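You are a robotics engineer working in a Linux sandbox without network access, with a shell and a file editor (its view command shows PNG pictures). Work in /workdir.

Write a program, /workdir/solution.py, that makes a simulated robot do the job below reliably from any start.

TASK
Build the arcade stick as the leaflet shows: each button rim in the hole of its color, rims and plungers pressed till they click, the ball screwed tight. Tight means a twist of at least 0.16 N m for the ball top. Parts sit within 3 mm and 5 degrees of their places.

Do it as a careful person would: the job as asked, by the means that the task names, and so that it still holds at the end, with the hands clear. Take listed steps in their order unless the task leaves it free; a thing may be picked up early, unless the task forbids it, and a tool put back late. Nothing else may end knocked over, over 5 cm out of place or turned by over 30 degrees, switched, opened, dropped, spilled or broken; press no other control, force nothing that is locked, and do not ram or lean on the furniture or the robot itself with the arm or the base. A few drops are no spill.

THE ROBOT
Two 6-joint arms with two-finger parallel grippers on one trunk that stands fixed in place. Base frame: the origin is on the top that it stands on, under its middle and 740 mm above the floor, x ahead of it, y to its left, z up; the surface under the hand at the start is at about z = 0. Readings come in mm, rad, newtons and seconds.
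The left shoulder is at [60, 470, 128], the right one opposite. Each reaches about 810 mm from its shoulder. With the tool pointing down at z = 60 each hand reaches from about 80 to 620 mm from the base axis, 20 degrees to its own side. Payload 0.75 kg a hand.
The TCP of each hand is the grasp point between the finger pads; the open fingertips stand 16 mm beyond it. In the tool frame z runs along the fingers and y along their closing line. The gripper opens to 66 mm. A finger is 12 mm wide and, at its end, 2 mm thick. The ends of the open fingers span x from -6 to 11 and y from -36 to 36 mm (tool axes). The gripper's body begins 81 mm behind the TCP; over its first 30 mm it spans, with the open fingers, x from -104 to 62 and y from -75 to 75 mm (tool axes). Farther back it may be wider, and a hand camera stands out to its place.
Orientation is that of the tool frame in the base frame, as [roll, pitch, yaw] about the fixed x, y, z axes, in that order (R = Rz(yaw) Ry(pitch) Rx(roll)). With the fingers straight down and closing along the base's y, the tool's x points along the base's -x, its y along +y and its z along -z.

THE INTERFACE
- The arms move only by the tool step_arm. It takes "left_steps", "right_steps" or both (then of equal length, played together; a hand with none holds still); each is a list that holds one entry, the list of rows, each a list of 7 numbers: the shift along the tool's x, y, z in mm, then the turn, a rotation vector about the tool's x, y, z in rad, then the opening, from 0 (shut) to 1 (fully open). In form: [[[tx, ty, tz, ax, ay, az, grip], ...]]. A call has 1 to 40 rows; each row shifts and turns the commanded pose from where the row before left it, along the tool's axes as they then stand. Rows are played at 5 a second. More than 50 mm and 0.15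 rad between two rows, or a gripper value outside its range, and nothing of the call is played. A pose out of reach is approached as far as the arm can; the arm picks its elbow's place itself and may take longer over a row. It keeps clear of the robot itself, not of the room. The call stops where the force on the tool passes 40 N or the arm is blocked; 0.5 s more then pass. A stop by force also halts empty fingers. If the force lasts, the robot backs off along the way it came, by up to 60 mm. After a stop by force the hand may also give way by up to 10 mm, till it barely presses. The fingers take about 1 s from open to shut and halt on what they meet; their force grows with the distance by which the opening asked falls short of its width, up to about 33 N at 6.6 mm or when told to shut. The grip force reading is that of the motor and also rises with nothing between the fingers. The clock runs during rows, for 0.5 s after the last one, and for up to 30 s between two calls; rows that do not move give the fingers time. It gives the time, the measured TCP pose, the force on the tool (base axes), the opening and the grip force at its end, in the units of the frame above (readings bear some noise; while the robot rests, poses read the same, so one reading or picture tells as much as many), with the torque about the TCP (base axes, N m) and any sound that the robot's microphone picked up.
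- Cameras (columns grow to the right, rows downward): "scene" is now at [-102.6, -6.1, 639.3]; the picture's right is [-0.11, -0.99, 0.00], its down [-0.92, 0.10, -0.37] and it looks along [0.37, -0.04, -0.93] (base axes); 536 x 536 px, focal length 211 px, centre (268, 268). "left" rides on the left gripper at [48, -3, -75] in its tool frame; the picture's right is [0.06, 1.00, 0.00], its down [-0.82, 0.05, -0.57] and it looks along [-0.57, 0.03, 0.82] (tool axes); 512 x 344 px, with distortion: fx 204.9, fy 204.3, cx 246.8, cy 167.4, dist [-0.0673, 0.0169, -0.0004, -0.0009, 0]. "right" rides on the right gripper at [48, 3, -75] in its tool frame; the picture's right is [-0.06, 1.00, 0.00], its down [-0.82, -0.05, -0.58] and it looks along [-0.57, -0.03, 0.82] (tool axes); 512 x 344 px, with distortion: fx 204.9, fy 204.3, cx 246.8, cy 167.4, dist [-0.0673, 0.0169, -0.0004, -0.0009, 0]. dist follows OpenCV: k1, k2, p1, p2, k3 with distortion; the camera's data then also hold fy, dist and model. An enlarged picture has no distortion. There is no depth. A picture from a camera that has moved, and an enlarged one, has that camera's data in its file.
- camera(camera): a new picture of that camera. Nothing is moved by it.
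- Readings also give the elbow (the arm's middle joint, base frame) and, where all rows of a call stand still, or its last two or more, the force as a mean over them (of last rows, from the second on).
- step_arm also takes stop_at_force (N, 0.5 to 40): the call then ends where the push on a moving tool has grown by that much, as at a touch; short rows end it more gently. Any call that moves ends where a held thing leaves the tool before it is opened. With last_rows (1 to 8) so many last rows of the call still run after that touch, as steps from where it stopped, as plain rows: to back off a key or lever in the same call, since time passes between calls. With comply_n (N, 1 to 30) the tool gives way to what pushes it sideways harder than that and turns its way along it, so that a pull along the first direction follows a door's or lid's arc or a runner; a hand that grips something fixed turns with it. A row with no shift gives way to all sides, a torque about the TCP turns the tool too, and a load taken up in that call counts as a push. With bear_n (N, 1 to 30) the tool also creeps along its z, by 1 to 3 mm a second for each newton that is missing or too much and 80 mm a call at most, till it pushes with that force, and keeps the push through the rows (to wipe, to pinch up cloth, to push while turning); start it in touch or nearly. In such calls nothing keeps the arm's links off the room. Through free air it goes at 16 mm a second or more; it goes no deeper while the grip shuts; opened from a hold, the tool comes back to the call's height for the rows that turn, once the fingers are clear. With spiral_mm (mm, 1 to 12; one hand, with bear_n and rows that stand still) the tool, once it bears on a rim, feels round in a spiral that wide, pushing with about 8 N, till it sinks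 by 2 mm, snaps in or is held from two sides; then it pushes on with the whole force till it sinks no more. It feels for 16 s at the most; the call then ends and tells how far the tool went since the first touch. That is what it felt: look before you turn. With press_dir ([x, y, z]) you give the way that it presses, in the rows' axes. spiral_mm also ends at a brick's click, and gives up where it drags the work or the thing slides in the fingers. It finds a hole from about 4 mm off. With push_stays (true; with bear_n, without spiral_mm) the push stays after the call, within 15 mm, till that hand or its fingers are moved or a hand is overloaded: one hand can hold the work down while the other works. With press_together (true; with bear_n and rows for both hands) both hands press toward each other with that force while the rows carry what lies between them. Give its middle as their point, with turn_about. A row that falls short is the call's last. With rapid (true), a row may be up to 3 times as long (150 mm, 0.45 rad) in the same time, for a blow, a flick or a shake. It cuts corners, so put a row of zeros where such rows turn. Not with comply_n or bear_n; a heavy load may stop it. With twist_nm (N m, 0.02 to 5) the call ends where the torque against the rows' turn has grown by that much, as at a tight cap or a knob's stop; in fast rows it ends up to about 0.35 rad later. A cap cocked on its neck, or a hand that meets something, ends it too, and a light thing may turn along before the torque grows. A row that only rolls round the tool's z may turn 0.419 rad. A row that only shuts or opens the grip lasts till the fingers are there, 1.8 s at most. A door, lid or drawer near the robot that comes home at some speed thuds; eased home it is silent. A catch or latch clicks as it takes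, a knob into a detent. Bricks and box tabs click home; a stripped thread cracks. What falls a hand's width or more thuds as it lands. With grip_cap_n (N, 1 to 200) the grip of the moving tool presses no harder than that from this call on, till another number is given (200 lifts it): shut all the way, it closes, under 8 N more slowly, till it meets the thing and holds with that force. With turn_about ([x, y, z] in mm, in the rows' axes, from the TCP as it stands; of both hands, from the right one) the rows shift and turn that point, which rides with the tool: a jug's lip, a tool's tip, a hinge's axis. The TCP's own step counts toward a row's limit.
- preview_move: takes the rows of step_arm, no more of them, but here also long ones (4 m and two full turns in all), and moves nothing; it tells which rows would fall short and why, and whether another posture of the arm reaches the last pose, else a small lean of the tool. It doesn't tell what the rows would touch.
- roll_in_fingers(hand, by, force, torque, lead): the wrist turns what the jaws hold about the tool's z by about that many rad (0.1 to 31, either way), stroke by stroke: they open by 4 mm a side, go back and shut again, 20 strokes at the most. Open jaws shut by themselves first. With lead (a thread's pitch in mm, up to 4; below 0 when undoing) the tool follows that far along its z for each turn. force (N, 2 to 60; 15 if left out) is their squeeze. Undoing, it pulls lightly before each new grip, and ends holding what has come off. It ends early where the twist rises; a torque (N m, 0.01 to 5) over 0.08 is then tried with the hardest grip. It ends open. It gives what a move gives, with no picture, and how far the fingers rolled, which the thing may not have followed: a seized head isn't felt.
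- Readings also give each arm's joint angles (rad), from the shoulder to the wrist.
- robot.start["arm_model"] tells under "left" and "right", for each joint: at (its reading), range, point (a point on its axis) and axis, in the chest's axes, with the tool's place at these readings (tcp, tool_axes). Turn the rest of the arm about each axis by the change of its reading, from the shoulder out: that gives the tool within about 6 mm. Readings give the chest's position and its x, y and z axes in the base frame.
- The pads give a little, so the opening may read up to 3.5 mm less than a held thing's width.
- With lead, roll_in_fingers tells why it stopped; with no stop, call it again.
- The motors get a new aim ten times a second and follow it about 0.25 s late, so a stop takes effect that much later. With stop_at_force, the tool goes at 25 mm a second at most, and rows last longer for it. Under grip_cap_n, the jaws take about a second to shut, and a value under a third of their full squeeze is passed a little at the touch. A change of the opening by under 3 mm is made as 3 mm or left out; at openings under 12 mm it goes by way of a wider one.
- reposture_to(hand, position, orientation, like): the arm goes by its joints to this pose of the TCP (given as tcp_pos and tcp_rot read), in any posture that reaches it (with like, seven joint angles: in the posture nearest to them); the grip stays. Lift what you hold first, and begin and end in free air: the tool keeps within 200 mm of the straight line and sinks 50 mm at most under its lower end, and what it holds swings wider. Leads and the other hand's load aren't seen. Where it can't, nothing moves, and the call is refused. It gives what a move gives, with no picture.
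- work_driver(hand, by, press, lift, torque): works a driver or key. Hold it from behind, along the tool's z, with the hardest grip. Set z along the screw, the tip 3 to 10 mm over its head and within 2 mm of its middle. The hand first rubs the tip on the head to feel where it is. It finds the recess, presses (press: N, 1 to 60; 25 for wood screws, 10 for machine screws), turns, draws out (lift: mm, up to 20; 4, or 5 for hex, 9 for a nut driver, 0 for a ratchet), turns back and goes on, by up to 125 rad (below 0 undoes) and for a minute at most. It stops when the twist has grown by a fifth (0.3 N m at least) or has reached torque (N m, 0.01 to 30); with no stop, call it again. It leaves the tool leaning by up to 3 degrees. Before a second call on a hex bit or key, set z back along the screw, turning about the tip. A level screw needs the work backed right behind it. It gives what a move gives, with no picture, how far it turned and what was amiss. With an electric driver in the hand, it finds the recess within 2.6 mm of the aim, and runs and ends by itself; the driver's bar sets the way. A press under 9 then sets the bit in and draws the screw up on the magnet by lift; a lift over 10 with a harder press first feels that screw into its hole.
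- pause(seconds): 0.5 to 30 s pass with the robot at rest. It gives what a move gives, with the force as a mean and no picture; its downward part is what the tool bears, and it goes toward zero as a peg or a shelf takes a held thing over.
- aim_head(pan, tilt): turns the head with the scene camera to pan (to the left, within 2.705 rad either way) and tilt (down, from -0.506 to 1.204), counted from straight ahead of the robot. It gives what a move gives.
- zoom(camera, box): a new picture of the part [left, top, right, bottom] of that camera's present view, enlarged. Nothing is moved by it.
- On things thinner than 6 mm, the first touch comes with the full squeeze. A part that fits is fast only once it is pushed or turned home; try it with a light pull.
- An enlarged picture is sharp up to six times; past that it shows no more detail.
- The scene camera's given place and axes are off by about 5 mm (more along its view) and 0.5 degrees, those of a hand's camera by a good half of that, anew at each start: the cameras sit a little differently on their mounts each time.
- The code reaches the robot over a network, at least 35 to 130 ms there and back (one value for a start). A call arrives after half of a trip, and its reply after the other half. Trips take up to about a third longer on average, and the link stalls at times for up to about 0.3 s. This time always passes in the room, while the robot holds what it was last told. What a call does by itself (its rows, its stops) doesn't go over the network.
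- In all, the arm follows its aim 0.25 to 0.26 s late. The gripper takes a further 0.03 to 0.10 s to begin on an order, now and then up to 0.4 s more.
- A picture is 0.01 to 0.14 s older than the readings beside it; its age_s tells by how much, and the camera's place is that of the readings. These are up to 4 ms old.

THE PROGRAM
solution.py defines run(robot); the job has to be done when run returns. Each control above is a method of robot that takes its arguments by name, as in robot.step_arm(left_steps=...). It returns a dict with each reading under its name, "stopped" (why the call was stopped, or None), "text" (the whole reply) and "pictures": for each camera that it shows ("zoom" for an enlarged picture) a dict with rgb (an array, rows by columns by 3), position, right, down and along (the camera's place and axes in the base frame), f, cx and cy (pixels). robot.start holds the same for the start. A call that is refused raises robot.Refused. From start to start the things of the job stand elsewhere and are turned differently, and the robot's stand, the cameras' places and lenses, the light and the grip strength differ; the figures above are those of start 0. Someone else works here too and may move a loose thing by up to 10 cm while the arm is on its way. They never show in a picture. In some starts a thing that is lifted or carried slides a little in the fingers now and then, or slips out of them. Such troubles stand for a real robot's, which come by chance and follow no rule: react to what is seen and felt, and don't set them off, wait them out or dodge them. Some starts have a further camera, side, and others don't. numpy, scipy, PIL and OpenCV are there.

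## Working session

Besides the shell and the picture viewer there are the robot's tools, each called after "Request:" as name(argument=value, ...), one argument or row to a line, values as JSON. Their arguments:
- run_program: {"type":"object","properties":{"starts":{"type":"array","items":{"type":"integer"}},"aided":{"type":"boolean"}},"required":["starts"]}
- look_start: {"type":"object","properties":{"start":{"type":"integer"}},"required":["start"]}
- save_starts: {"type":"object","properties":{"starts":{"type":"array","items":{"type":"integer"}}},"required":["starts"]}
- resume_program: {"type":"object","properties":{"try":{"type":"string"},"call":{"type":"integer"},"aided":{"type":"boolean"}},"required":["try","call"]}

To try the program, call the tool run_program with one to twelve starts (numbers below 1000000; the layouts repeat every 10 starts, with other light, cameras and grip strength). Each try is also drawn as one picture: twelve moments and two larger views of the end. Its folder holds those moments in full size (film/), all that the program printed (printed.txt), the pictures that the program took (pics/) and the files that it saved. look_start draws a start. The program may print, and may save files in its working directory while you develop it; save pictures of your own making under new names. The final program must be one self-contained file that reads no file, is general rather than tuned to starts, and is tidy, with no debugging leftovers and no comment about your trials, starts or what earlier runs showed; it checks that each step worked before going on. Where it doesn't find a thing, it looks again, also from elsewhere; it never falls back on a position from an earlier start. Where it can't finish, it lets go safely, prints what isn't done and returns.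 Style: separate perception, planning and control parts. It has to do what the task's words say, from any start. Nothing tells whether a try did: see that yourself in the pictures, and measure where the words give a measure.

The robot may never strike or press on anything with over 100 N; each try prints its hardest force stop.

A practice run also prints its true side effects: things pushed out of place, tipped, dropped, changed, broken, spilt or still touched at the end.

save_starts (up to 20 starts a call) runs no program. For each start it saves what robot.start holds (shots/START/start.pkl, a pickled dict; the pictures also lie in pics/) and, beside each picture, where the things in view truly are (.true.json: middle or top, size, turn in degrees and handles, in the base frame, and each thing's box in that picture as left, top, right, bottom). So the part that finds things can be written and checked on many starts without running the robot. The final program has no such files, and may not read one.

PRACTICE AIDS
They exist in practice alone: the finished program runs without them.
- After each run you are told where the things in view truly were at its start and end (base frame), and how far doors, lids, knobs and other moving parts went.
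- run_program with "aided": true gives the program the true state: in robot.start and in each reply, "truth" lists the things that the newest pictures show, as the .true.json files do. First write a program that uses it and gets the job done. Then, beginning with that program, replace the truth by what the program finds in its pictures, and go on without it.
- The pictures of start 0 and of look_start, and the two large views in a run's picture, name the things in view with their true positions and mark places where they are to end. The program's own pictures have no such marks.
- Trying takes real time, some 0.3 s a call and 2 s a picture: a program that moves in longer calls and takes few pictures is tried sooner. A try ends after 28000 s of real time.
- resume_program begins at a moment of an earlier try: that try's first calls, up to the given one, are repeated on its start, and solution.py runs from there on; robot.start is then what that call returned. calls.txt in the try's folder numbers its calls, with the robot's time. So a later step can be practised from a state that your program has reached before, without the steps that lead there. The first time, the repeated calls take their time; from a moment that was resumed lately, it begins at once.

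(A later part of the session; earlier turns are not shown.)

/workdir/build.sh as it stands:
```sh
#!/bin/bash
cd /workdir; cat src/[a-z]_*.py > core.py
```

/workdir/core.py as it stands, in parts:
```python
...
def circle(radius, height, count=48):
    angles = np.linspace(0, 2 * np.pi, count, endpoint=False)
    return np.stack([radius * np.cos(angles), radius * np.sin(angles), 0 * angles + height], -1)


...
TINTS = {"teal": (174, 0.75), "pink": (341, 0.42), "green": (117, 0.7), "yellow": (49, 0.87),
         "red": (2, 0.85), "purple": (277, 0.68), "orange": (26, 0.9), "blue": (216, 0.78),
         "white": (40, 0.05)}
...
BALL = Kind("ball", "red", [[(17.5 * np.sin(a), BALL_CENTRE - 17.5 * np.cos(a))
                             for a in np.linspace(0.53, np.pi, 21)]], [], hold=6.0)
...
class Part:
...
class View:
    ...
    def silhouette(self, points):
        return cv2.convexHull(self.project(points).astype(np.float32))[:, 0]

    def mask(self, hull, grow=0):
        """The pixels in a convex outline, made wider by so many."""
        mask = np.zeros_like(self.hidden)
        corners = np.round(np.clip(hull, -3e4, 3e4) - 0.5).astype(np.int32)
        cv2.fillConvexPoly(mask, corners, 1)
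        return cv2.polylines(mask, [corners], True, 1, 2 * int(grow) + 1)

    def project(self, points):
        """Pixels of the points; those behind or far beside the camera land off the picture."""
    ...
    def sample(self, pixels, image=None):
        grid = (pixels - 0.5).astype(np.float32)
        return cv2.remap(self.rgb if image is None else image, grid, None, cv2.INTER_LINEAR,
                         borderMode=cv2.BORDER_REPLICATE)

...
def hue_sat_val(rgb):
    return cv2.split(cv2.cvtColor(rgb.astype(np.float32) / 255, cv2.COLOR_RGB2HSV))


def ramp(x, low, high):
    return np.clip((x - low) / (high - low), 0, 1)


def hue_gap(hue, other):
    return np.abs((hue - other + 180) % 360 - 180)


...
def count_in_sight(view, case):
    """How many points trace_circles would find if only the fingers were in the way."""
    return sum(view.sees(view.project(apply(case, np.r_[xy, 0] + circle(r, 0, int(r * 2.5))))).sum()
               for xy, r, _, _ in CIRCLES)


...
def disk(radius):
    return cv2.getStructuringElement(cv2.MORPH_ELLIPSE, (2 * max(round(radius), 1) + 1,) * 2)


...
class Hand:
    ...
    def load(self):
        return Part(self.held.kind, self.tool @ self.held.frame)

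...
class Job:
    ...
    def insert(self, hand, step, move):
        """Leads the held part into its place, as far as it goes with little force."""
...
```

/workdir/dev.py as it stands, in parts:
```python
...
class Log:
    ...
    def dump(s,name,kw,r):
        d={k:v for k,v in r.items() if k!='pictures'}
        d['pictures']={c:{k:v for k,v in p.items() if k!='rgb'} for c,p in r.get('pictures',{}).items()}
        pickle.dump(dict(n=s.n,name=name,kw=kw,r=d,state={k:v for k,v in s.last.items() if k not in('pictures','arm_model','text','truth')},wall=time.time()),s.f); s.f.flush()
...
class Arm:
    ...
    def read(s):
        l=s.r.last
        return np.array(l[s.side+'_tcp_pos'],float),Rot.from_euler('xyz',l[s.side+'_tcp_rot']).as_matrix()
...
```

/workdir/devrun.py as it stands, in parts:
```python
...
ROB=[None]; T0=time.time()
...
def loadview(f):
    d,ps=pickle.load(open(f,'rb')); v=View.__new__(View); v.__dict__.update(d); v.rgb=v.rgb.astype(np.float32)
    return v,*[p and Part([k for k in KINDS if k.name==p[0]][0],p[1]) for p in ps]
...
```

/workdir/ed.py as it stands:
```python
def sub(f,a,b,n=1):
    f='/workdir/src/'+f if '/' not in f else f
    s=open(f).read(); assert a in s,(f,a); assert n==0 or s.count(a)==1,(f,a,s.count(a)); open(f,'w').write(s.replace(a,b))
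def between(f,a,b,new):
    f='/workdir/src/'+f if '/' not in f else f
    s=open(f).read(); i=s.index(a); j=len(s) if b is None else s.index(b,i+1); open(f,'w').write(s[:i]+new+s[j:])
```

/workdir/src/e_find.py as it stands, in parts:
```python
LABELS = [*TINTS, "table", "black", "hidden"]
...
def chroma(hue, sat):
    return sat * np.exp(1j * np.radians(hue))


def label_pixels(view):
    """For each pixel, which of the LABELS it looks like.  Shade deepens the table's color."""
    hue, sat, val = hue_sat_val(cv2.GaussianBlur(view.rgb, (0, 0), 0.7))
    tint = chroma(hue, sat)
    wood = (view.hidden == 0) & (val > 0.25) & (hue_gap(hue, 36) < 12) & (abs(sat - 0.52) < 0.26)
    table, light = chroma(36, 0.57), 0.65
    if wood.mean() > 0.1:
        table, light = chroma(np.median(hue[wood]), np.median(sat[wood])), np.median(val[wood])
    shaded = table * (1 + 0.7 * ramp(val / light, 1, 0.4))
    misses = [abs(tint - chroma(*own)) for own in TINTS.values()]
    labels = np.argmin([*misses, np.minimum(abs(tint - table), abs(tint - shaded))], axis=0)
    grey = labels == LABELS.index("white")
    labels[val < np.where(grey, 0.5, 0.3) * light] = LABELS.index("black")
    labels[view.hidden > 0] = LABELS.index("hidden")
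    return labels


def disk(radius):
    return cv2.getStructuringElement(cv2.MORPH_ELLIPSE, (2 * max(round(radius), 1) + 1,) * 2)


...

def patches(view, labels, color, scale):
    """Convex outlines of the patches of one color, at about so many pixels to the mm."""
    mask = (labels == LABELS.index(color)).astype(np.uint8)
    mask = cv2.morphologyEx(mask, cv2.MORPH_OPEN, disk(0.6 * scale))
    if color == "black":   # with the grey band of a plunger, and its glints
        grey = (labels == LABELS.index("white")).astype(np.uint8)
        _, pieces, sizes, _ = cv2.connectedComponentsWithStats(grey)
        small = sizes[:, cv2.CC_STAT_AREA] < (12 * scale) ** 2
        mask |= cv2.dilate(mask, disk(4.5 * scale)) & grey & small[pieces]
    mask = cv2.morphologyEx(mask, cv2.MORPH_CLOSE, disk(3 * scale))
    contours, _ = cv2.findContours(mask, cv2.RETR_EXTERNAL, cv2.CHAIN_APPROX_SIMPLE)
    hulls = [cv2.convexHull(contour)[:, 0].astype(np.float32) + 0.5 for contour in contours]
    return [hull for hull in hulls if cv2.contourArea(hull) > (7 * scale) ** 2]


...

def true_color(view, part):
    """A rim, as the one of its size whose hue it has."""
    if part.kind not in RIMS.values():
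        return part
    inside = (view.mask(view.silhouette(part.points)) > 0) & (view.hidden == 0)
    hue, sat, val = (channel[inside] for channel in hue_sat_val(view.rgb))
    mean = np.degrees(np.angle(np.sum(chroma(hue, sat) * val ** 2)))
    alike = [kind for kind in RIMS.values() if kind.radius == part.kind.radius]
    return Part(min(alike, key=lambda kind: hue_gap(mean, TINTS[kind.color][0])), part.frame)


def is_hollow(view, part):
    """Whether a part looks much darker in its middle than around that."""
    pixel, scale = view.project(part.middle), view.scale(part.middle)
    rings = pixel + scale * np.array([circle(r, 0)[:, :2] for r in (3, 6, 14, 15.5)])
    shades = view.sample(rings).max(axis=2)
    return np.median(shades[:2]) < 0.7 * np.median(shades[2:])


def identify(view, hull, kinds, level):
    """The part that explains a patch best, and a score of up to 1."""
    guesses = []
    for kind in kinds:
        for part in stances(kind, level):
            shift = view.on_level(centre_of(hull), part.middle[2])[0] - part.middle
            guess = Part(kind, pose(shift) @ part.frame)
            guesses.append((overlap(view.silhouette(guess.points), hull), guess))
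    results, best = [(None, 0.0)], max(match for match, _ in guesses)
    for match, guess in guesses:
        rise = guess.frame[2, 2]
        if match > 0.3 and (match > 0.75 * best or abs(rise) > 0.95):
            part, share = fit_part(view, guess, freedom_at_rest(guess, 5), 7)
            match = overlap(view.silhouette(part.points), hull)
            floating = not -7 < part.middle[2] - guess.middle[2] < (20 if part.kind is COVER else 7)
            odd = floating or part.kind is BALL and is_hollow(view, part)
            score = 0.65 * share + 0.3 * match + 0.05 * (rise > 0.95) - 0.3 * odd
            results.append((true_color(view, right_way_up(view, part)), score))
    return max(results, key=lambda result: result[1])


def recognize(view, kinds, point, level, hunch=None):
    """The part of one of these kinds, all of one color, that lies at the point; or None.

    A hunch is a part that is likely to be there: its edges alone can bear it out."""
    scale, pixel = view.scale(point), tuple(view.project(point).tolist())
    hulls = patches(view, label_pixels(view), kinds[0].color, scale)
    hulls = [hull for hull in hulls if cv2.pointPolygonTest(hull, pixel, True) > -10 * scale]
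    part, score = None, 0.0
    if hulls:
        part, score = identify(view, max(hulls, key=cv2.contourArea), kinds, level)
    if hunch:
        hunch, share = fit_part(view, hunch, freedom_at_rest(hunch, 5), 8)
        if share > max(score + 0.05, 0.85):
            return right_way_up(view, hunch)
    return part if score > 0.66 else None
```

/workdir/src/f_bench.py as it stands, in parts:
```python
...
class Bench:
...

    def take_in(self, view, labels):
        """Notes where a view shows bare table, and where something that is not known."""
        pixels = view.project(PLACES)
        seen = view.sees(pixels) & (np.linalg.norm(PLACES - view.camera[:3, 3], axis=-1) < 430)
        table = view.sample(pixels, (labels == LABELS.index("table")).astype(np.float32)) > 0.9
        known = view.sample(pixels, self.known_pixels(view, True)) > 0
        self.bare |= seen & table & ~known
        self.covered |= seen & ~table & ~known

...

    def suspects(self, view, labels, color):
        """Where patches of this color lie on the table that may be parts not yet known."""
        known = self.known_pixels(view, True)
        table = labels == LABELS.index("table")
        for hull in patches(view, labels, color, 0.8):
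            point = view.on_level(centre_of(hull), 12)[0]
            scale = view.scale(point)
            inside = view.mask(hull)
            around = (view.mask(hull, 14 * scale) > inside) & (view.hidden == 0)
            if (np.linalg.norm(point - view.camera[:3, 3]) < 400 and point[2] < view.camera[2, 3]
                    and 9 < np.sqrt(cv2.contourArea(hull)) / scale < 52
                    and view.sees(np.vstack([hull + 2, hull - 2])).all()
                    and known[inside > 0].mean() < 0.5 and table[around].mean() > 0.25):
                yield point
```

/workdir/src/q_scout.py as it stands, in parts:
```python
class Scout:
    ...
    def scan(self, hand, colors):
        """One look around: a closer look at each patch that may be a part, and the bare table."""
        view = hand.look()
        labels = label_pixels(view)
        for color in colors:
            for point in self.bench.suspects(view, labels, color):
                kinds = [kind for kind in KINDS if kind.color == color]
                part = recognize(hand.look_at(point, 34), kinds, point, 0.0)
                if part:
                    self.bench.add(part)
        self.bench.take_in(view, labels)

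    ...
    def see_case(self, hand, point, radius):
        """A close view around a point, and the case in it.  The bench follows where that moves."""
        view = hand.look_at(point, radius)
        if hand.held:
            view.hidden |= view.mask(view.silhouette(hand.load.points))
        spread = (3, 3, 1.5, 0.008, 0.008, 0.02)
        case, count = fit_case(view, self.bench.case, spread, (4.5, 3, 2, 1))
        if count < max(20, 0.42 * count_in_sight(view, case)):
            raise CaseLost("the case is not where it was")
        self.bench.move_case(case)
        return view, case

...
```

```bash
cd /workdir && cat devrun.py mk.py summ.py ed.py; cat full.py | tail -20; cat t_rec2.py t_r2.py
```

```text
"""Dev harness: logging, drawing and state saving around core.py"""
import sys, os, pickle, time, traceback
import core
from core import *
from dev import extra
np.set_printoptions(suppress=True,precision=1,linewidth=170)
DEG=np.array([1,1,1,57.3,57.3,57.3])
class R:
    def __init__(s,robot,n=0): s.r=robot; s.n=n; s.start=robot.start; s.Refused=robot.Refused; s.t=0
    def __getattr__(s,name):
        fn=getattr(s.r,name)
        def g(**kw):
            try: r=fn(**kw)
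            except s.Refused as e: print('REFUSED',name,e); raise
            s.n+=1; s.t=r.get('time',s.t); x=extra(r) if name!='zoom' else ('heard' in r['text'] and r['text'][-80:])
            if x and name!='reposture_to' or r.get('stopped'): print(f'  [{s.n}] {name}:',r.get('stopped') or '',x)
            return r
        return g
ROB=[None]; T0=time.time()
def wrapf(obj,name,after):
    fn=getattr(obj,name)
    def g(*a,**k):
        r=fn(*a,**k); after(r,*a,**k); return r
    setattr(obj,name,g)
def draw(view,part,tag,guess=None):
    im=np.ascontiguousarray(view.rgb.astype(np.uint8)[:,:,::-1])
    for p,c in ((guess,(255,0,255)),(part,(0,255,0))):
        if p is not None:
            for u in view.project(apply(p.frame,outline(view,p.kind,p.frame)[0])): cv2.circle(im,(int(u[0]*4-2),int(u[1]*4-2)),4,c,-1,cv2.LINE_AA,2)
    n=f'v{ROB[0].n:04d}_{tag}'.replace(' ','_'); os.makedirs('v',exist_ok=True); cv2.imwrite(f'v/{n}.jpg',im)
    d=dict(view.__dict__); d['steps']={}; d['rgb']=view.rgb.astype(np.uint8)
    pickle.dump((d,[(p.kind.name,p.frame) if p is not None else None for p in (part,guess)]),open(f'v/{n}.pkl','wb'))
def hook():
    def idf(r,view,hull,kinds,level):
        p,sc=r; print(f'  [{ROB[0].n}] identify',kinds[0].color,'->',p and p.kind.name,round(sc,2),p and p.middle,p and p.frame[:3,2]); draw(view,p,'id_'+kinds[0].color)
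    wrapf(core,'identify',idf)
    def cal(r,s,case,sight):
        if len(sight)>=7: e=s.errors; print('  cal',np.round(r,2).tolist(),np.degrees(e[:6]),e[6:9],e[12:15],np.degrees(e[15:]).round(2).tolist())
    wrapf(Arm,'calibrate',cal)
    fp=core.fit_part
    def fit_part(view,part,freedom,reach):
        r=fp(view,part,freedom,reach); who=sys._getframe(1).f_code.co_name
        if who not in ('identify',):
            T=view.camera; print(f'  [{ROB[0].n}] {who} fit',part.kind.name,round(r[1],2),'moved',difference(r[0].frame,part.frame)*DEG,'mid',r[0].middle); draw(view,r[0],who,part)
        return r
    core.fit_part=fit_part
    def fc(r,view,guess,*a,**k):
        if a[0][0]<10: print(f'  [{ROB[0].n}] case',r[1],'of',count_in_sight(view,r[0]),'moved',difference(r[0],guess)*DEG)
    wrapf(core,'fit_case',fc)
    def ch(m,s,step): print(f'== [{ROB[0].n}] t={ROB[0].t:.0f}/{time.time()-T0:.0f}',step,'from',m.part.middle,m.part.frame[:3,2],'arm',s.scout.arms.index(m.arm),'final' if m.final else f'via {m.goal.middle} {m.goal.frame[:3,2]}','cost',round(m.cost,1),'pick z',m.pick[:3,2].round(2).tolist(),'place z',m.place[:3,2].round(2).tolist())
    wrapf(Job,'choose',ch)
    wrapf(Job,'see_placed',lambda r,s,h,st:print(f'  [{ROB[0].n}] PLACED',st,r[1] and round(r[1],1)))
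    wrapf(Hand,'roll',lambda r,h,by,*a,**k:print(f'   [{ROB[0].n}] roll',round(by,2),r,round(h.wrist,2),'twist',round(h.twist,2),h.tool[:3,3]))
    wrapf(Job,'do',lambda r,s,st:save(s,str(st)))
    wrapf(Scout,'survey',lambda r,s:(save(s,'survey'),bmap(s.bench),print('MISSING',[k.name for k in s.bench.missing()])))
    wrapf(Job,'see_held',lambda r,s,h:print('   held',h.held.frame[:3,3],(h.held.frame[:3,2]*57.3),'w',h.width))
    wrapf(Hand,'set_gap',lambda r,h,g,**k:print(f'   [{ROB[0].n}] gap',round(g,1),'->',h.width,h.tool[:3,3]))
    wrapf(Hand,'sink',lambda r,h,g,give,**k:print(f'   [{ROB[0].n}] sink rest',round(r,1)))
    fh=Job.free_hands
    def free_hands(s): save(s,'trouble'); fh(s)
    Job.free_hands=free_hands
    pu=Hand.push
    def push(h,stride):
        pl0=h.play; r0=h.reading
        def play(a,**k):
            r=pl0(a,**k); print(f'   [{ROB[0].n}] push',difference(h.reading,r0)*DEG,'F',h.force); return r
        h.play=play
        try: pu(h,stride)
        finally: del h.play
    Hand.push=push
    LOG=open('plays.pkl','wb')
    def pl(r,h,aims,**k): pickle.dump((ROB[0].n,h.side,h.command,h.reading,h.adrift,h.force,np.array(h.reply[h.side+'_joint angles']),len(aims),h.held is not None),LOG); LOG.flush()
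    wrapf(Hand,'play',pl)
    wrapf(Hand,'rise',lambda r,h,z:print(f'   [{ROB[0].n}] rise',z,h.tool[:3,3]))
    wrapf(Scout,'move',lambda r,s,h,g:print(f' [{ROB[0].n}] t={ROB[0].t:.0f}/{time.time()-T0:.0f} move',h.side,g[:3,3],'off',difference(h.tool,g)*DEG))
    wrapf(Hand,'creep',lambda r,h,g,touching=False:print(f'   [{ROB[0].n}] creep{"T"*int(touching)} z={g[2,3]:.1f}',difference(h.tool,g)*DEG,'trim',np.degrees(h.trim[:3]),'F',h.force))
class P(pickle.Pickler):
    def persistent_id(s,o):
        if isinstance(o,R): return 'robot'
        if isinstance(o,Kind): return 'K%d'%KINDS.index(o)
        if isinstance(o,Step): return 'S%d'%STEPS.index(o)
class U(pickle.Unpickler):
    def persistent_load(s,i): return ROB[0] if i=='robot' else (KINDS if i[0]=='K' else STEPS)[int(i[1:])]
def save(job,tag):
    os.makedirs('st',exist_ok=True); P(open(f'st/{ROB[0].n}.pkl','wb')).dump(job); print('SAVED',tag,'at call',ROB[0].n)
def loadjob(f):
    o=U(open(f,'rb')).load()
    if isinstance(o,Scout): job=Job.__new__(Job); job.robot=ROB[0]; job.scout=o; job.last_seen=np.zeros(3); o=job
    o.__dict__.setdefault('placed_by',None); o.__dict__.setdefault('snaps',0); o.__dict__.setdefault('presses',0); o.bench.__dict__.setdefault('useless',[])
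    for h in o.scout.hands:
        h.note(h.reply)
        if not hasattr(h,'ways'): del h.lead; h.ways=np.zeros(6); h.trim=np.zeros(6)
    return o
def loadview(f):
    d,ps=pickle.load(open(f,'rb')); v=View.__new__(View); v.__dict__.update(d); v.rgb=v.rgb.astype(np.float32)
    return v,*[p and Part([k for k in KINDS if k.name==p[0]][0],p[1]) for p in ps]
def begin(robot,n=0):
    sys.stdout=open('out.txt','w',buffering=1); ROB[0]=R(robot,n); hook(); return ROB[0]
def bmap(b,f='map.png'):
    im=np.dstack([b.covered*160,b.bare*160,(b.clutter().map>0)*200]).astype(np.uint8)
    im[b.room().map>0]//=2; im[b.room().map>0]+=80
    cv2.imwrite(f,im[100:475,50:750][::-1,::-1])
def full(robot):
    r=begin(robot,0)
    try: core.run(r)
    except Exception: traceback.print_exc(file=sys.stdout)
    print('END',r.n,r.t,time.time()-T0)
import sys
# mk.py state steps
open('/workdir/solution.py','w').write(f'''import sys; sys.path.insert(0,'/workdir')
from devrun import *
STATE='{sys.argv[1]}'; WHICH={sys.argv[2]}
def run(robot):
    r=begin(robot,int(STATE.split('/')[-1][:-4]))
    try:
        job=loadjob('/workdir/'+STATE)
        for k in WHICH:
            job.do(STEPS[k])
    except Exception: traceback.print_exc(file=sys.stdout)
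''')
import sys,re,glob,os
dirs=[x for a in sys.argv[1:] for x in sorted(glob.glob(f'/workdir/runs/{a}*'))]
for d in dirs:
    L=open(f'{d}/out.txt').read().split('\n')
    out=[]; done=0; n=0; stop=False
    for l in L:
        m=re.search(r'\[(\d+)\]',l[:12])
        if m: n=int(m.group(1))
        if l.endswith(': done'): done+=1; continue
        if l.startswith('Stopped'): stop=True; out.append((done,n,l[:80])); continue
        if stop and l.startswith('  ') and not l.startswith(('  [','   [')): continue
        if l.startswith("== "):
            if 'via' in l: out.append((done,n,'via '+l.split('from')[0].split(' ',3)[3]))
            continue
        if l.startswith(('SAVED',' [','   [','   held','  cal','MISSING []')) or re.match(r'\s+\[\d+\] (identify|case|see_|PLACED|camera|recognize)',l) or 'heard: snap' in l and 'stopped' not in l or 'torque grew' in l or not l: continue
        l=re.sub(r'^\s*\[\d+\] ','',l); l=re.sub(r'step_arm: stopped in row \d+ ','',l); l=re.sub(r'\(the readings are from.*','',l)
        out.append((done,n,l[:130]))
    print('=====',os.path.basename(d),'done',done)
    last=None;k=0
    for dn,n,l in out+[(0,0,None)]:
        if l==last: k+=1; continue
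        if k: print('      x',k+1)
        k=0; last=l
        if l: print(f'({dn}) [{n}]',l)
def sub(f,a,b,n=1):
    f='/workdir/src/'+f if '/' not in f else f
    s=open(f).read(); assert a in s,(f,a); assert n==0 or s.count(a)==1,(f,a,s.count(a)); open(f,'w').write(s.replace(a,b))
def between(f,a,b,new):
    f='/workdir/src/'+f if '/' not in f else f
    s=open(f).read(); i=s.index(a); j=len(s) if b is None else s.index(b,i+1); open(f,'w').write(s[:i]+new+s[j:])
import sys; sys.path.insert(0,'/workdir')
import devrun
def run(robot): devrun.full(robot)
# compare old result with the new one on all identify views
import sys,glob,re
from devrun import *
class Fake: start=None; Refused=Exception
ROB[0]=Fake()
import core
from multiprocessing import Pool
def job(d):
    out=[]
    L=open(d+'/out.txt').read()
    old={int(m.group(1)):float(m.group(2)) for m in re.finditer(r'\[(\d+)\] identify \w+ -> [a-zA-Z ]+ (-?[\d.]+)',L)}
    for f in sorted(glob.glob(d+f'/v/*_id_*.pkl')):
        col=f[:-4].split('_')[-1]
        if col=='black': continue
        v,p,g=loadview(f); n=int(f.split('/')[-1][1:5])
        if p is None: continue
        kinds=[k for k in KINDS if k.color==col]
        res=[]
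        idf=core.identify
        def spy(*a): r=idf(*a); res.append(r); return r
        core.identify=spy
        q=core.recognize(v,kinds,p.middle,0.0); core.identify=idf
        r=res[0] if res else (None,0)
        same=(q is not None and q.kind is p.kind and np.linalg.norm(q.middle-p.middle)<3 and abs(q.frame[:3,2]@p.frame[:3,2])>0.97 and (q.kind.either_way or q.frame[:3,2]@p.frame[:3,2]>0)) if old[n]>0.66 else q is None
        out.append((same,f"{d[-3:]} {n} old {p.kind.name} {old[n]} {p.middle} {p.frame[:3,2]} new {r[0] and r[0].kind.name} {r[1]:.2f} {r[0] and r[0].middle} {r[0] and r[0].frame[:3,2]}"))
    return out
if __name__=='__main__':
    o=sum(Pool(2).map(job,sorted(glob.glob(f'runs/{sys.argv[1]}*'))),[])
    print(len(o)); print('\n'.join(l for s,l in o if not s))
from devrun import *
import core
class Fake: start=None; Refused=Exception
ROB[0]=Fake()
job=loadjob('runs/030_start120/st/846.pkl'); h=job.scout.hands[1]; arm=h.arm
print(h.tool[:3,3]-arm.foot,np.round(arm.bends(h.tool),2),h.angles, h.reply['right_elbow'])
step=STEPS[15]
parts=[p for p in job.bench.loose if p.kind is WHITE]
m=job.planner(parts[0]).next_move(parts[0],step,16)
goal=arm.over(m.pick,HOVER)
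loc=np.vstack([BODY_POINTS,finger_points(40)])
route=plan_route(arm,job.scout.room(),loc,job.scout.berth(h),goal)
for T in [*route[-8:],m.pick]:
    l=apply(T,loc)-arm.foot; r=np.linalg.norm(l[:,:2],axis=1); k=np.argmin(r)
    print(T[:3,3]-arm.foot,T[:3,2].round(2).tolist(),T[:3,0].round(2).tolist(),np.round(arm.bends(T),2).tolist(),'dist',r.min().round(),loc[k],l[k,2].round())
_,X,Y,near=pickle.load(open('/tmp/self.pkl','rb')); a0=_
# which clearance separates best
rows=[]
for T,y in zip(X[near],Y[near]):
    l=apply(T,loc)-a0.foot; r=np.linalg.norm(l[:,:2],axis=1); k=np.argmin(r); rows.append((y,r.min(),a0.bends(T)[0],a0.bends(T)[2],a0.usage(T),*loc[k],l[k,2]))
rows=np.array(rows)
for lo in range(20,150,10):
    s=(rows[:,1]>=lo)&(rows[:,1]<lo+10); print(lo,s.sum(),rows[s,0].sum())
print(rows[(rows[:,0]>0)&(rows[:,1]>92)])
```

```bash
cd /workdir && ls runs | tr '\n' ' ' | tail -c 900; echo; nproc; cat > t_wb.py <<'EOF'
import sys,glob,re
from devrun import *
class Fake: start=None; Refused=Exception
ROB[0]=Fake()
import core
rows=[]
for d in sorted(glob.glob('runs/029*')+glob.glob('runs/030*')):
    L=open(d+'/out.txt').read()
    old={int(m.group(1)):float(m.group(2)) for m in re.finditer(r'\[(\d+)\] identify \w+ -> [a-zA-Z ]+ (-?[\d.]+)',L)}
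    for f in sorted(glob.glob(d+'/v/*_id_*.pkl')):
        v,p,g=loadview(f); n=int(f.split('/')[-1][1:5])
        if p is None or old[n]<0.8: continue
        hue,sat,val=hue_sat_val(cv2.GaussianBlur(v.rgb,(0,0),0.7))
        ins=(v.mask(v.silhouette(p.points))>0)
        wood=(v.hidden==0)&(val>0.25)&(hue_gap(hue,36)<12)&(abs(sat-0.52)<0.26)&~ins
        if wood.mean()<0.1: continue
        tab=np.median(v.rgb[wood],axis=0)
        ins=(cv2.erode(ins.astype(np.uint8),disk(4))>0)&(v.hidden==0)
        px=v.rgb[ins]; b=px.max(axis=1); px=px[b>np.percentile(b,50)]
        rows.append((d[-3:],n,p.kind.name,tab,np.median(px,axis=0)))
pickle.dump(rows,open('/tmp/wb.pkl','wb'))
EOF
python3 t_wb.py; cat > t_wb2.py <<'EOF'
import pickle,numpy as np,cv2
rows=pickle.load(open('/tmp/wb.pkl','rb'))
def hs(c): 
    h,s,v=cv2.cvtColor(np.float32(c).reshape(-1,1,3)/255,cv2.COLOR_RGB2HSV)[:,0].T; return h,s
T=np.array([r[3] for r in rows]); h,s=hs(T); print('table',np.percentile(h,[0,5,50,95,100]).round(),np.percentile(s,[0,5,50,95,100]).round(2))
nom=np.median(T/T[:,1:2],axis=0); print(nom)
for k in sorted({r[2] for r in rows}):
    R=[r for r in rows if r[2]==k]; C=np.array([r[4] for r in R]); T=np.array([r[3] for r in R])
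    for tag,X in (('raw',C),('wb',C*nom/(T/T[:,1:2]))):
        h,s=hs(X); m=np.degrees(np.angle(np.exp(1j*np.radians(h)).mean())); h=(h-m+180)%360-180+m
        print(f'{k:14s}{tag:4s}',len(R),np.percentile(h,[0,5,50,95,100]).round(),np.percentile(s,[0,5,50,95,100]).round(2))
EOF
python3 t_wb2.py
```

```text
002_start1 003_start0 004_start3 004_start5 005_start0 006_start0 007_start15 007_start2 007_start4 008_start4 009_start0 009_start2 009_start4 010_start0 011_start0 012_start20 012_start21 012_start22 012_start23 012_start24 012_start25 012_start27 012_start28 012_start29 012_start6 014_start0 014_start1 014_start3 014_start6 015_start0 016_start0 017_start0 018_start0 019_start0 020_start0 021_start0 022_start6 023_start6 024_start6 025_start6 026_start6 027_start0 028_start101 028_start102 029_start103 029_start104 029_start105 029_start106 029_start107 029_start108 029_start109 029_start110 029_start111 029_start112 030_start113 030_start114 030_start115 030_start116 030_start117 030_start118 030_start119 030_start120 030_start121 030_start122 031_start0 
2
table [27. 31. 35. 38. 41.] [0.3  0.44 0.57 0.7  0.75]
[1.3229814  1.         0.56329113]
ball          raw  44 [-1.  0.  3.  8. 10.] [0.53 0.57 0.84 0.95 0.95]
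ball          wb   44 [-2. -0.  4.  9. 10.] [0.59 0.6  0.84 0.95 0.95]
black plunger raw  90 [-139.    5.   32.   53.  140.] [0.03 0.07 0.22 0.58 0.81]
black plunger wb   90 [-155. -109.   30.   43.   82.] [0.01 0.03 0.3  0.56 0.77]
blue rim      raw  34 [-149. -148. -146. -144. -143.] [0.68 0.72 0.84 0.9  0.91]
blue rim      wb   34 [-152. -152. -147. -145. -144.] [0.67 0.68 0.84 0.9  0.91]
dust cover    raw  31 [-144. -139.   12.   37.   43.] [0.04 0.04 0.16 0.48 0.67]
dust cover    wb   31 [-146. -133.  -23.   36.   39.] [0.01 0.04 0.13 0.43 0.72]
green rim     raw  38 [ 97. 105. 116. 126. 127.] [0.61 0.64 0.72 0.8  0.83]
green rim     wb   38 [ 99. 110. 116. 124. 127.] [0.6  0.64 0.71 0.78 0.8 ]
orange rim    raw  36 [22. 23. 27. 30. 31.] [0.66 0.7  0.88 0.97 0.99]
orange rim    wb   36 [24. 24. 29. 31. 31.] [0.71 0.73 0.87 0.97 0.99]
pink rim      raw  40 [-26. -22. -12.  -4.   1.] [0.3  0.36 0.42 0.46 0.47]
pink rim      wb   40 [-50. -44. -13.   4.  14.] [0.33 0.33 0.41 0.5  0.56]
purple rim    raw  37 [-91. -90. -83. -70. -59.] [0.53 0.6  0.67 0.76 0.78]
purple rim    wb   37 [-91. -89. -79. -46. -33.] [0.5  0.57 0.64 0.78 0.79]
red rim       raw  30 [-0.  0.  3.  6.  7.] [0.82 0.83 0.91 0.95 0.97]
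red rim       wb   30 [0. 1. 4. 7. 8.] [0.81 0.83 0.91 0.94 0.95]
sleeve        raw  30 [-0.  2.  5. 10. 13.] [0.59 0.76 0.89 0.98 1.  ]
sleeve        wb   30 [ 1.  2.  5. 10. 13.] [0.57 0.76 0.9  0.98 1.  ]
teal rim      raw  41 [171. 171. 176. 181. 182.] [0.77 0.8  0.9  0.94 0.96]
teal rim      wb   41 [167. 169. 177. 192. 194.] [0.77 0.8  0.9  0.94 0.96]
white plunger raw  193 [nan nan nan nan nan] [nan nan nan nan nan]
white plunger wb   193 [nan nan nan nan nan] [nan nan nan nan nan]
yellow rim    raw  39 [42. 42. 46. 51. 55.] [0.51 0.65 0.83 0.98 0.98]
yellow rim    wb   39 [38. 39. 46. 50. 54.] [0.56 0.66 0.81 0.98 0.98]
numpy/_core/fromnumeric.py:3860: RuntimeWarning: Mean of empty slice.
  return _methods._mean(a, axis=axis, dtype=dtype,
numpy/_core/_methods.py:136: RuntimeWarning: invalid value encountered in divide
  ret = um.true_divide(
```

```bash
cd /workdir && cat > t_wb3.py <<'EOF'
import pickle,numpy as np,cv2
rows=pickle.load(open('/tmp/wb.pkl','rb'))
def hs(c): 
    h,s,v=cv2.cvtColor(np.float32(c).reshape(-1,1,3)/255,cv2.COLOR_RGB2HSV)[:,0].T; return h,s
for k in ('yellow rim','orange rim'):
    R=[r for r in rows if r[2]==k]
    for r in sorted(R,key=lambda r:hs(r[3])[0][0]):
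        (h,s),(H,S)=hs(r[3]),hs(r[4]); print(k[:3],r[0],r[1],'table %.0f %.2f rim %.0f %.2f'%(h[0],s[0],H[0],S[0]),r[3],r[4])
EOF
python3 t_wb3.py; ls runs/030_start113/v | grep -i -E "yellow|orange"; grep -n -E "yellow|orange" runs/030_start113/out.txt | head -30
```

```text
yel 119 79 table 32 0.34 rim 42 0.71 [220. 185. 145.] [228.  179.   65.5]
yel 119 80 table 32 0.40 rim 42 0.72 [197. 161. 119.] [208. 163.  58.]
yel 109 79 table 33 0.58 rim 46 0.96 [148. 109.  62.] [199. 155.   7.]
yel 122 78 table 33 0.65 rim 44 0.84 [178. 126.  63.] [253. 195.  41.]
yel 120 88 table 33 0.34 rim 44 0.97 [187. 159. 124.] [155. 114.   5.]
yel 113 367 table 33 0.54 rim 43 0.65 [200. 152.  92.] [227. 184.  79.]
yel 121 78 table 34 0.57 rim 46 0.74 [206. 154.  88.] [254. 209.  66.]
yel 107 78 table 34 0.64 rim 44 0.79 [171. 123.  62.] [208. 163.  43.]
yel 113 368 table 34 0.54 rim 42 0.65 [213. 162.  97.] [238. 192.  83.]
yel 116 286 table 34 0.62 rim 46 0.75 [181. 132.  69.] [234. 192.  58.]
yel 111 81 table 34 0.53 rim 55 0.91 [202. 155.  94.] [255. 236.  23.]
yel 111 259 table 34 0.55 rim 49 0.93 [181. 138.  82.] [254. 211.  17.]
yel 117 77 table 34 0.59 rim 45 0.72 [205. 153.  85.] [253. 208.  72.]
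yel 114 90 table 34 0.63 rim 49 0.83 [186. 135.  68.] [255. 215.  43.]
yel 112 340 table 34 0.62 rim 48 0.93 [176. 129.  67.] [242. 196.  18.]
yel 116 81 table 34 0.58 rim 45 0.75 [199. 149.  83.] [255. 208.  64.]
yel 107 340 table 34 0.62 rim 44 0.80 [173. 127.  66.] [211. 166.  43.]
yel 105 121 table 34 0.60 rim 46 0.97 [139. 103.  55.] [196. 152.   5.]
yel 119 278 table 34 0.54 rim 46 0.74 [182. 140.  84.] [216. 180.  56.]
yel 110 85 table 34 0.44 rim 47 0.91 [154. 125.  86.] [202. 163.  19.]
yel 121 260 table 34 0.59 rim 44 0.76 [184. 138.  76.] [231. 185.  56.]
yel 103 85 table 35 0.64 rim 45 0.86 [174. 127.  63.] [225. 176.  32.]
yel 104 271 table 35 0.60 rim 47 0.91 [185. 138.  74.] [253. 204.  24.]
yel 103 273 table 35 0.64 rim 44 0.63 [171. 125.  62.] [232. 194.  86.]
yel 109 277 table 35 0.68 rim 47 0.98 [148. 106.  48.] [200. 158.   3.]
yel 114 334 table 35 0.63 rim 48 0.93 [166. 122.  61.] [235. 190.  16.]
yel 112 93 table 35 0.62 rim 48 0.89 [188. 139.  71.] [255. 208.  29.]
yel 117 278 table 35 0.56 rim 46 0.72 [205. 157.  90.] [248. 205.  69.]
yel 120 258 table 35 0.57 rim 48 0.93 [170. 130.  73.] [227. 186.  16.]
yel 105 371 table 35 0.68 rim 47 0.98 [150. 108.  48.] [209. 163.   4.]
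yel 104 80 table 35 0.62 rim 46 0.80 [192. 143.  73.] [255. 206.  51.]
yel 106 92 table 36 0.61 rim 45 0.81 [176. 132.  68.] [235. 188.  45.]
yel 106 326 table 37 0.61 rim 47 0.82 [189. 144.  74.] [246. 201.  45.]
yel 110 383 table 37 0.60 rim 50 0.91 [172. 133.  69.] [235. 198.  20.]
yel 108 124 table 38 0.60 rim 50 0.96 [146. 114.  58.] [210. 177.   9.]
yel 118 323 table 38 0.60 rim 51 0.97 [130. 102.  52.] [167. 144.   5.]
yel 108 261 table 39 0.55 rim 51 0.98 [165. 133.  75.] [192. 164.   4.]
yel 115 96 table 40 0.45 rim 51 0.77 [183. 155. 100.] [215. 189.  50.]
yel 115 260 table 40 0.51 rim 51 0.51 [191. 158.  93.] [237. 220. 117.]
ora 113 83 table 28 0.73 rim 24 0.92 [203. 123.  55.] [253. 112.  19.]
ora 113 518 table 28 0.74 rim 24 0.97 [191. 116.  50.] [241. 101.   8.]
ora 119 81 table 31 0.53 rim 22 0.71 [210. 156.  98.] [226. 126.  66.]
ora 107 83 table 31 0.56 rim 23 0.79 [195. 142.  85.] [229. 119.  49.]
ora 117 87 table 31 0.50 rim 22 0.66 [210. 159. 104.] [237. 137.  80.]
ora 119 412 table 31 0.54 rim 23 0.71 [213. 158.  98.] [229. 128.  67.]
ora 119 82 table 31 0.53 rim 23 0.70 [226. 169. 106.] [246. 138.  73.]
ora 118 136 table 32 0.55 rim 28 0.95 [147. 109.  66.] [187.  94.  10.]
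ora 116 82 table 32 0.62 rim 26 0.84 [205. 145.  77.] [255. 135.  42.]
ora 116 455 table 32 0.61 rim 27 0.86 [204. 146.  80.] [255. 135.  36.]
ora 122 133 table 32 0.63 rim 28 0.97 [116.  82.  43.] [139.  66.   4.]
ora 103 436 table 32 0.62 rim 28 0.94 [170. 121.  64.] [218. 108.  13.]
ora 117 411 table 32 0.55 rim 23 0.74 [203. 152.  92.] [241. 132.  63.]
ora 121 80 table 33 0.54 rim 23 0.71 [213. 161.  99.] [245. 136.  70.]
ora 111 386 table 33 0.50 rim 30 0.88 [213. 165. 107.] [255. 143.  31.]
ora 114 91 table 33 0.65 rim 28 0.93 [188. 133.  66.] [235. 117.  17.]
ora 121 398 table 33 0.55 rim 23 0.72 [220. 165.  98.] [243. 134.  67.]
ora 118 455 table 33 0.63 rim 29 0.96 [135.  97.  50.] [190.  96.   8.]
ora 109 403 table 33 0.64 rim 28 0.93 [162. 116.  59.] [205. 102.  14.]
ora 109 80 table 33 0.64 rim 27 0.93 [176. 126.  64.] [218. 108.  15.]
ora 114 466 table 33 0.63 rim 28 0.94 [188. 135.  69.] [234. 117.  13.]
ora 103 131 table 34 0.68 rim 28 0.96 [163. 114.  52.] [217. 106.   8.]
ora 106 93 table 34 0.58 rim 24 0.78 [226. 169.  96.] [254. 136.  55.]
ora 106 454 table 34 0.55 rim 24 0.79 [196. 149.  88.] [228. 122.  49.]
ora 104 82 table 34 0.62 rim 26 0.86 [209. 153.  80.] [254. 131.  35.]
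ora 120 388 table 34 0.59 rim 29 0.94 [189. 141.  78.] [240. 124.  14.]
ora 105 116 table 34 0.69 rim 27 0.91 [182. 128.  57.] [237. 119.  21.]
ora 104 404 table 34 0.59 rim 30 0.90 [220. 164.  90.] [254. 139.  26.]
ora 104 81 table 34 0.62 rim 27 0.86 [204. 150.  78.] [254. 132.  35.]
ora 108 80 table 34 0.60 rim 30 0.96 [159. 118.  63.] [217. 114.   9.]
ora 120 82 table 35 0.62 rim 25 0.80 [168. 124.  64.] [240. 129.  47.]
ora 112 105 table 35 0.69 rim 29 0.98 [144. 103.  45.] [211. 105.   4.]
ora 108 393 table 35 0.63 rim 31 0.99 [139. 103.  52.] [196. 101.   2.]
ora 115 403 table 37 0.52 rim 27 0.70 [216. 172. 103.] [247. 151.  75.]
ora 110 80 table 37 0.61 rim 28 0.88 [176. 135.  69.] [222. 118.  27.]
ora 115 79 table 38 0.54 rim 26 0.75 [189. 151.  87.] [230. 133.  57.]
v0061_id_yellow.jpg
v0061_id_yellow.pkl
v0062_id_orange.jpg
v0062_id_orange.pkl
v0082_id_orange.jpg
v0082_id_orange.pkl
v0083_id_orange.jpg
v0083_id_orange.pkl
v0158_id_yellow.jpg
v0158_id_yellow.pkl
v0187_id_yellow.jpg
v0187_id_yellow.pkl
v0216_id_yellow.jpg
v0216_id_yellow.pkl
v0367_id_yellow.jpg
v0367_id_yellow.pkl
v0368_id_yellow.jpg
v0368_id_yellow.pkl
v0372_id_yellow.jpg
v0372_id_yellow.pkl
v0518_id_orange.jpg
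v0518_id_orange.pkl
27:  [61] identify yellow -> None 0.0 None None
28:  [62] identify orange -> red rim 0.53 [ 199.2 -473.     7.1] [0. 0. 1.]
43:  [82] identify orange -> green rim 0.36 [204.8 520.1  14.4] [-0.5  0.8  0.2]
44:  [83] identify orange -> orange rim 0.85 [295.  424.2  11.4] [0. 0. 1.]
81:  [158] identify yellow -> None 0.0 None None
92:  [187] identify yellow -> yellow rim 0.38 [265.7 245.8  15.5] [-0.6  0.7  0.3]
103:  [216] identify yellow -> None 0.0 None None
107:MISSING ['yellow rim']
269:  [367] identify yellow -> yellow rim 0.91 [264.8 241.5  11.7] [0. 0. 1.]
270:  [368] identify yellow -> yellow rim 0.91 [264.8 241.6  11.6] [0. 0. 1.]
271:== [368] t=581/442 yellow rim in its hole from [264.8 241.6  11.6] [0. 0. 1.] arm 0 final cost 2.0 pick z [-0.26, 0.0, -0.97] place z [-0.07, -0.25, -0.97]
275:  [372] identify yellow -> None 0.0 None None
276:  [372] recognize fit yellow rim 0.98 moved [ 0.1 -0.7 -0.   0.   0.   0. ] mid [265.  240.9  11.5]
285:  [382] see_held fit yellow rim 0.96 moved [-0.1 -0.3  0.  -0.5  0.1 -0. ] mid [183.9 -83.8  88.6]
290:  [386] see_held fit yellow rim 0.95 moved [ 0.5 -0.1 -0.2  0.2 -0.1  0. ] mid [187.  -90.   70.5]
323:SAVED yellow rim in its hole at call 415
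324:yellow rim in its hole: done
441:== [515] t=740/578 orange rim in its hole from [295.  424.2  11.4] [0. 0. 1.] arm 0 final cost 2.7 pick z [-0.38, 0.0, -0.92] place z [-0.27, -0.27, -0.92]
444:  [518] identify orange -> orange rim 0.92 [295.  424.3  11.3] [0. 0. 1.]
445:  [518] recognize fit orange rim 0.92 moved [-0.1  0.  -0.1  0.   0.   0. ] mid [294.9 424.3  11.3]
454:  [528] see_held fit orange rim 0.93 moved [ 0.1 -0.2 -0.  -0.6  0.6 -0. ] mid [134.4 -83.5  88.3]
459:  [532] see_held fit orange rim 0.96 moved [-0.2  0.1  0.1  0.5 -0.5  0. ] mid [135.7 -91.4  72.5]
486:SAVED orange rim in its hole at call 555
487:orange rim in its hole: done
710:== [747] t=1021/819 white plunger in the yellow rim from [ 240.5 -287.7   11.5] [0. 0. 1.] arm 1 final cost 0.0 pick z [0.0, 0.0, -1.0] place z [0.0, 0.0, -1.0]
754:SAVED white plunger in the yellow rim at call 786
755:white plunger in the yellow rim: done
850:== [866] t=1152/942 white plunger in the orange rim from [ 203.9 -336.5   13. ] [0. 0. 1.] arm 1 final cost 0.0 pick z [0.0, 0.0, -1.0] place z [0.0, 0.0, -1.0]
894:SAVED white plunger in the orange rim at call 905
895:white plunger in the orange rim: done
```

```bash
cd /workdir && cp -r src old/src_030 && cat > /tmp/e1.py <<'EOF'
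import sys; sys.path.insert(0,'/workdir')
from ed import *
between('e_find.py','def label_pixels','def disk','''@lru_cache(2)
def palette(view):
    """The table's color and brightness in a view, and the hue and saturation of the kit's colors.

    Yellow and orange lie so near to the table's color that they are reckoned from it."""
    hue, sat, val = hue_sat_val(view.rgb)
    wood = (view.hidden == 0) & (val > 0.25) & (hue_gap(hue, 35) < 12) & (abs(sat - 0.54) < 0.26)
    hue, sat, val = ([np.median(channel[wood]) for channel in (hue, sat, val)]
                     if wood.mean() > 0.1 else (35, 0.57, 0.65))
    return chroma(hue, sat), val, {**TINTS, "yellow": (hue + 13, 0.85), "orange": (hue - 8, 0.9)}


@lru_cache(2)
def label_pixels(view):
    """For each pixel, which of the LABELS it looks like.  Shade deepens the table's color."""
    hue, sat, val = hue_sat_val(cv2.GaussianBlur(view.rgb, (0, 0), 0.7))
    tint, (table, light, tints) = chroma(hue, sat), palette(view)
    shaded = table * (1 + 0.7 * ramp(val / light, 1, 0.4))
    misses = [abs(tint - chroma(*own)) for own in tints.values()]
    labels = np.argmin([*misses, np.minimum(abs(tint - table), abs(tint - shaded))], axis=0)
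    grey = labels == LABELS.index("white")
    labels[val < np.where(grey, 0.5, 0.3) * light] = LABELS.index("black")
    labels[view.hidden > 0] = LABELS.index("hidden")
    return labels


def painted(view, *names):
    """The pixels that have one of these labels."""
    return np.isin(label_pixels(view), [LABELS.index(name) for name in names])


''')
sub('e_find.py','def patches(view, labels, color, scale):','def patches(view, color, scale):')
sub('e_find.py','mask = (labels == LABELS.index(color)).astype(np.uint8)','mask = painted(view, color).astype(np.uint8)')
sub('e_find.py','grey = (labels == LABELS.index("white")).astype(np.uint8)','grey = painted(view, "white").astype(np.uint8)')
sub('e_find.py','''    inside = (view.mask(view.silhouette(part.points)) > 0) & (view.hidden == 0)
    hue, sat, val = (channel[inside] for channel in hue_sat_val(view.rgb))
''','''    hue, sat, val = (channel[covered_by(view, part)] for channel in hue_sat_val(view.rgb))
''')
sub('e_find.py','''    return Part(min(alike, key=lambda kind: hue_gap(mean, TINTS[kind.color][0])), part.frame)
''','''    tints = palette(view)[2]
    return Part(min(alike, key=lambda kind: hue_gap(mean, tints[kind.color][0])), part.frame)
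''')
sub('e_find.py','def true_color','''def covered_by(view, part):
    return (view.mask(view.silhouette(part.points)) > 0) & (view.hidden == 0)


def true_color''')
between('e_find.py','def is_hollow','def identify','''def looks_odd(view, part):
    """Whether a black part shows much color, or a ball is as dark in its middle as a rim is."""
    if part.kind.color == "black":
        inside = covered_by(view, part)
        return np.sum(inside & painted(view, "black", "white")) < 0.7 * np.sum(inside)
    pixel, scale = view.project(part.middle), view.scale(part.middle)
    rings = pixel + scale * np.array([circle(r, 0)[:, :2] for r in (3, 6, 14, 15.5)])
    shades = view.sample(rings).max(axis=2)
    return part.kind is BALL and np.median(shades[:2]) < 0.7 * np.median(shades[2:])


''')
sub('e_find.py','odd = floating or part.kind is BALL and is_hollow(view, part)','odd = floating or looks_odd(view, part)')
sub('e_find.py','patches(view, label_pixels(view), kinds[0].color, scale)','patches(view, kinds[0].color, scale)')
sub('f_bench.py','def take_in(self, view, labels):','def take_in(self, view):')
sub('f_bench.py','(labels == LABELS.index("table")).astype(np.float32)','painted(view, "table").astype(np.float32)')
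sub('f_bench.py','def suspects(self, view, labels, color):','def suspects(self, view, color):')
sub('f_bench.py','table = labels == LABELS.index("table")','table = painted(view, "table")')
sub('f_bench.py','patches(view, labels, color, 0.8)','patches(view, color, 0.8)')
sub('q_scout.py','''        labels = label_pixels(view)
''','')
sub('q_scout.py','suspects(view, labels, color)','suspects(view, color)')
sub('q_scout.py','take_in(view, labels)','take_in(view)')
sub('q_scout.py','count < max(20, 0.42 * count_in_sight(view, case))','count < np.clip(0.42 * count_in_sight(view, case), 14, 70)')
EOF
python3 /tmp/e1.py && ./build.sh && cat > t_paint.py <<'EOF'
import sys,glob,re
from devrun import *
class Fake: start=None; Refused=Exception
ROB[0]=Fake()
rows=[]
for d in sorted(glob.glob('runs/029*')+glob.glob('runs/030*')):
    L=open(d+'/out.txt').read()
    old={int(m.group(1)):float(m.group(2)) for m in re.finditer(r'\[(\d+)\] identify \w+ -> [a-zA-Z ]+ (-?[\d.]+)',L)}
    for f in sorted(glob.glob(d+'/v/*_id_black.pkl')):
        v,p,g=loadview(f); n=int(f.split('/')[-1][1:5])
        if p is None or old[n]<0.6: continue
        ins=covered_by(v,p); rows.append((np.sum(ins&painted(v,'black','white'))/ins.sum(),d[-3:],n,p.kind.name,old[n],p.frame[2,2]))
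for r in sorted(rows)[:25]: print('%.2f %s %d %s %.2f %.1f'%r)
print(len(rows))
EOF
python3 t_paint.py
```

```text
0.38 122 82 dust cover 0.68 1.0
0.52 109 532 black plunger 0.74 1.0
0.53 109 544 black plunger 0.73 1.0
0.53 109 538 black plunger 0.72 1.0
0.53 109 562 black plunger 0.67 1.0
0.53 109 556 black plunger 0.68 1.0
0.54 109 550 black plunger 0.71 1.0
0.60 109 73 dust cover 0.86 1.0
0.64 121 483 black plunger 0.83 0.0
0.65 113 668 black plunger 0.86 0.0
0.68 109 71 black plunger 0.81 0.0
0.68 103 616 black plunger 0.79 0.0
0.68 103 593 black plunger 0.82 -0.0
0.69 117 558 black plunger 0.81 0.0
0.69 109 541 black plunger 0.82 0.0
0.69 109 565 black plunger 0.84 0.0
0.69 109 547 black plunger 0.84 0.0
0.70 109 535 black plunger 0.84 0.0
0.70 109 553 black plunger 0.84 0.0
0.70 109 559 black plunger 0.84 0.0
0.70 113 645 black plunger 0.86 -0.0
0.70 104 74 black plunger 0.80 -0.0
0.71 106 72 black plunger 0.83 -0.0
0.72 103 582 black plunger 0.65 0.0
0.72 106 73 black plunger 0.78 -0.0
151
```

```bash
cd /workdir && cat > t_paint2.py <<'EOF'
import sys,glob,re
from devrun import *
class Fake: start=None; Refused=Exception
ROB[0]=Fake()
ims=[]
for d,n in (('030_start122',82),('029_start109',532),('029_start109',73),('030_start121',483),('030_start113',668),('029_start103',616)):
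    v,p,g=loadview(f'runs/{d}/v/v{n:04d}_id_black.pkl'); ins=covered_by(v,p); l=label_pixels(v)[ins]
    hue,sat,val=hue_sat_val(v.rgb)
    print(d,n,{LABELS[k]:round(c/len(l),2) for k,c in enumerate(np.bincount(l)) if c/len(l)>0.01},np.round(np.percentile(val[ins],[25,50,75])/palette(v)[1],2).tolist(),np.median(sat[ins]))
    ims.append(cv2.resize(v.rgb.astype(np.uint8)[:,:,::-1],(450,300)))
cv2.imwrite('a.png',np.vstack([np.hstack(ims[:3]),np.hstack(ims[3:])]))
EOF
python3 t_paint2.py
```

```text
030_start122 82 {'green': np.float64(0.61), 'yellow': np.float64(0.01), 'black': np.float64(0.38)} [0.21, 0.53, 0.84] 0.9222219
029_start109 532 {'pink': np.float64(0.01), 'yellow': np.float64(0.02), 'orange': np.float64(0.14), 'blue': np.float64(0.05), 'white': np.float64(0.08), 'table': np.float64(0.27), 'black': np.float64(0.43)} [0.24, 0.33, 0.5] 0.60869485
029_start109 73 {'pink': np.float64(0.03), 'white': np.float64(0.07), 'table': np.float64(0.37), 'black': np.float64(0.53)} [0.21, 0.3, 0.4] 0.42499968
030_start121 483 {'white': np.float64(0.18), 'table': np.float64(0.35), 'black': np.float64(0.46)} [0.23, 0.32, 0.49] 0.49999958
030_start113 668 {'white': np.float64(0.16), 'table': np.float64(0.34), 'black': np.float64(0.5)} [0.22, 0.34, 0.45] 0.34177205
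029_start103 616 {'yellow': np.float64(0.01), 'white': np.float64(0.17), 'table': np.float64(0.3), 'black': np.float64(0.51)} [0.23, 0.35, 0.47] 0.37878773
```

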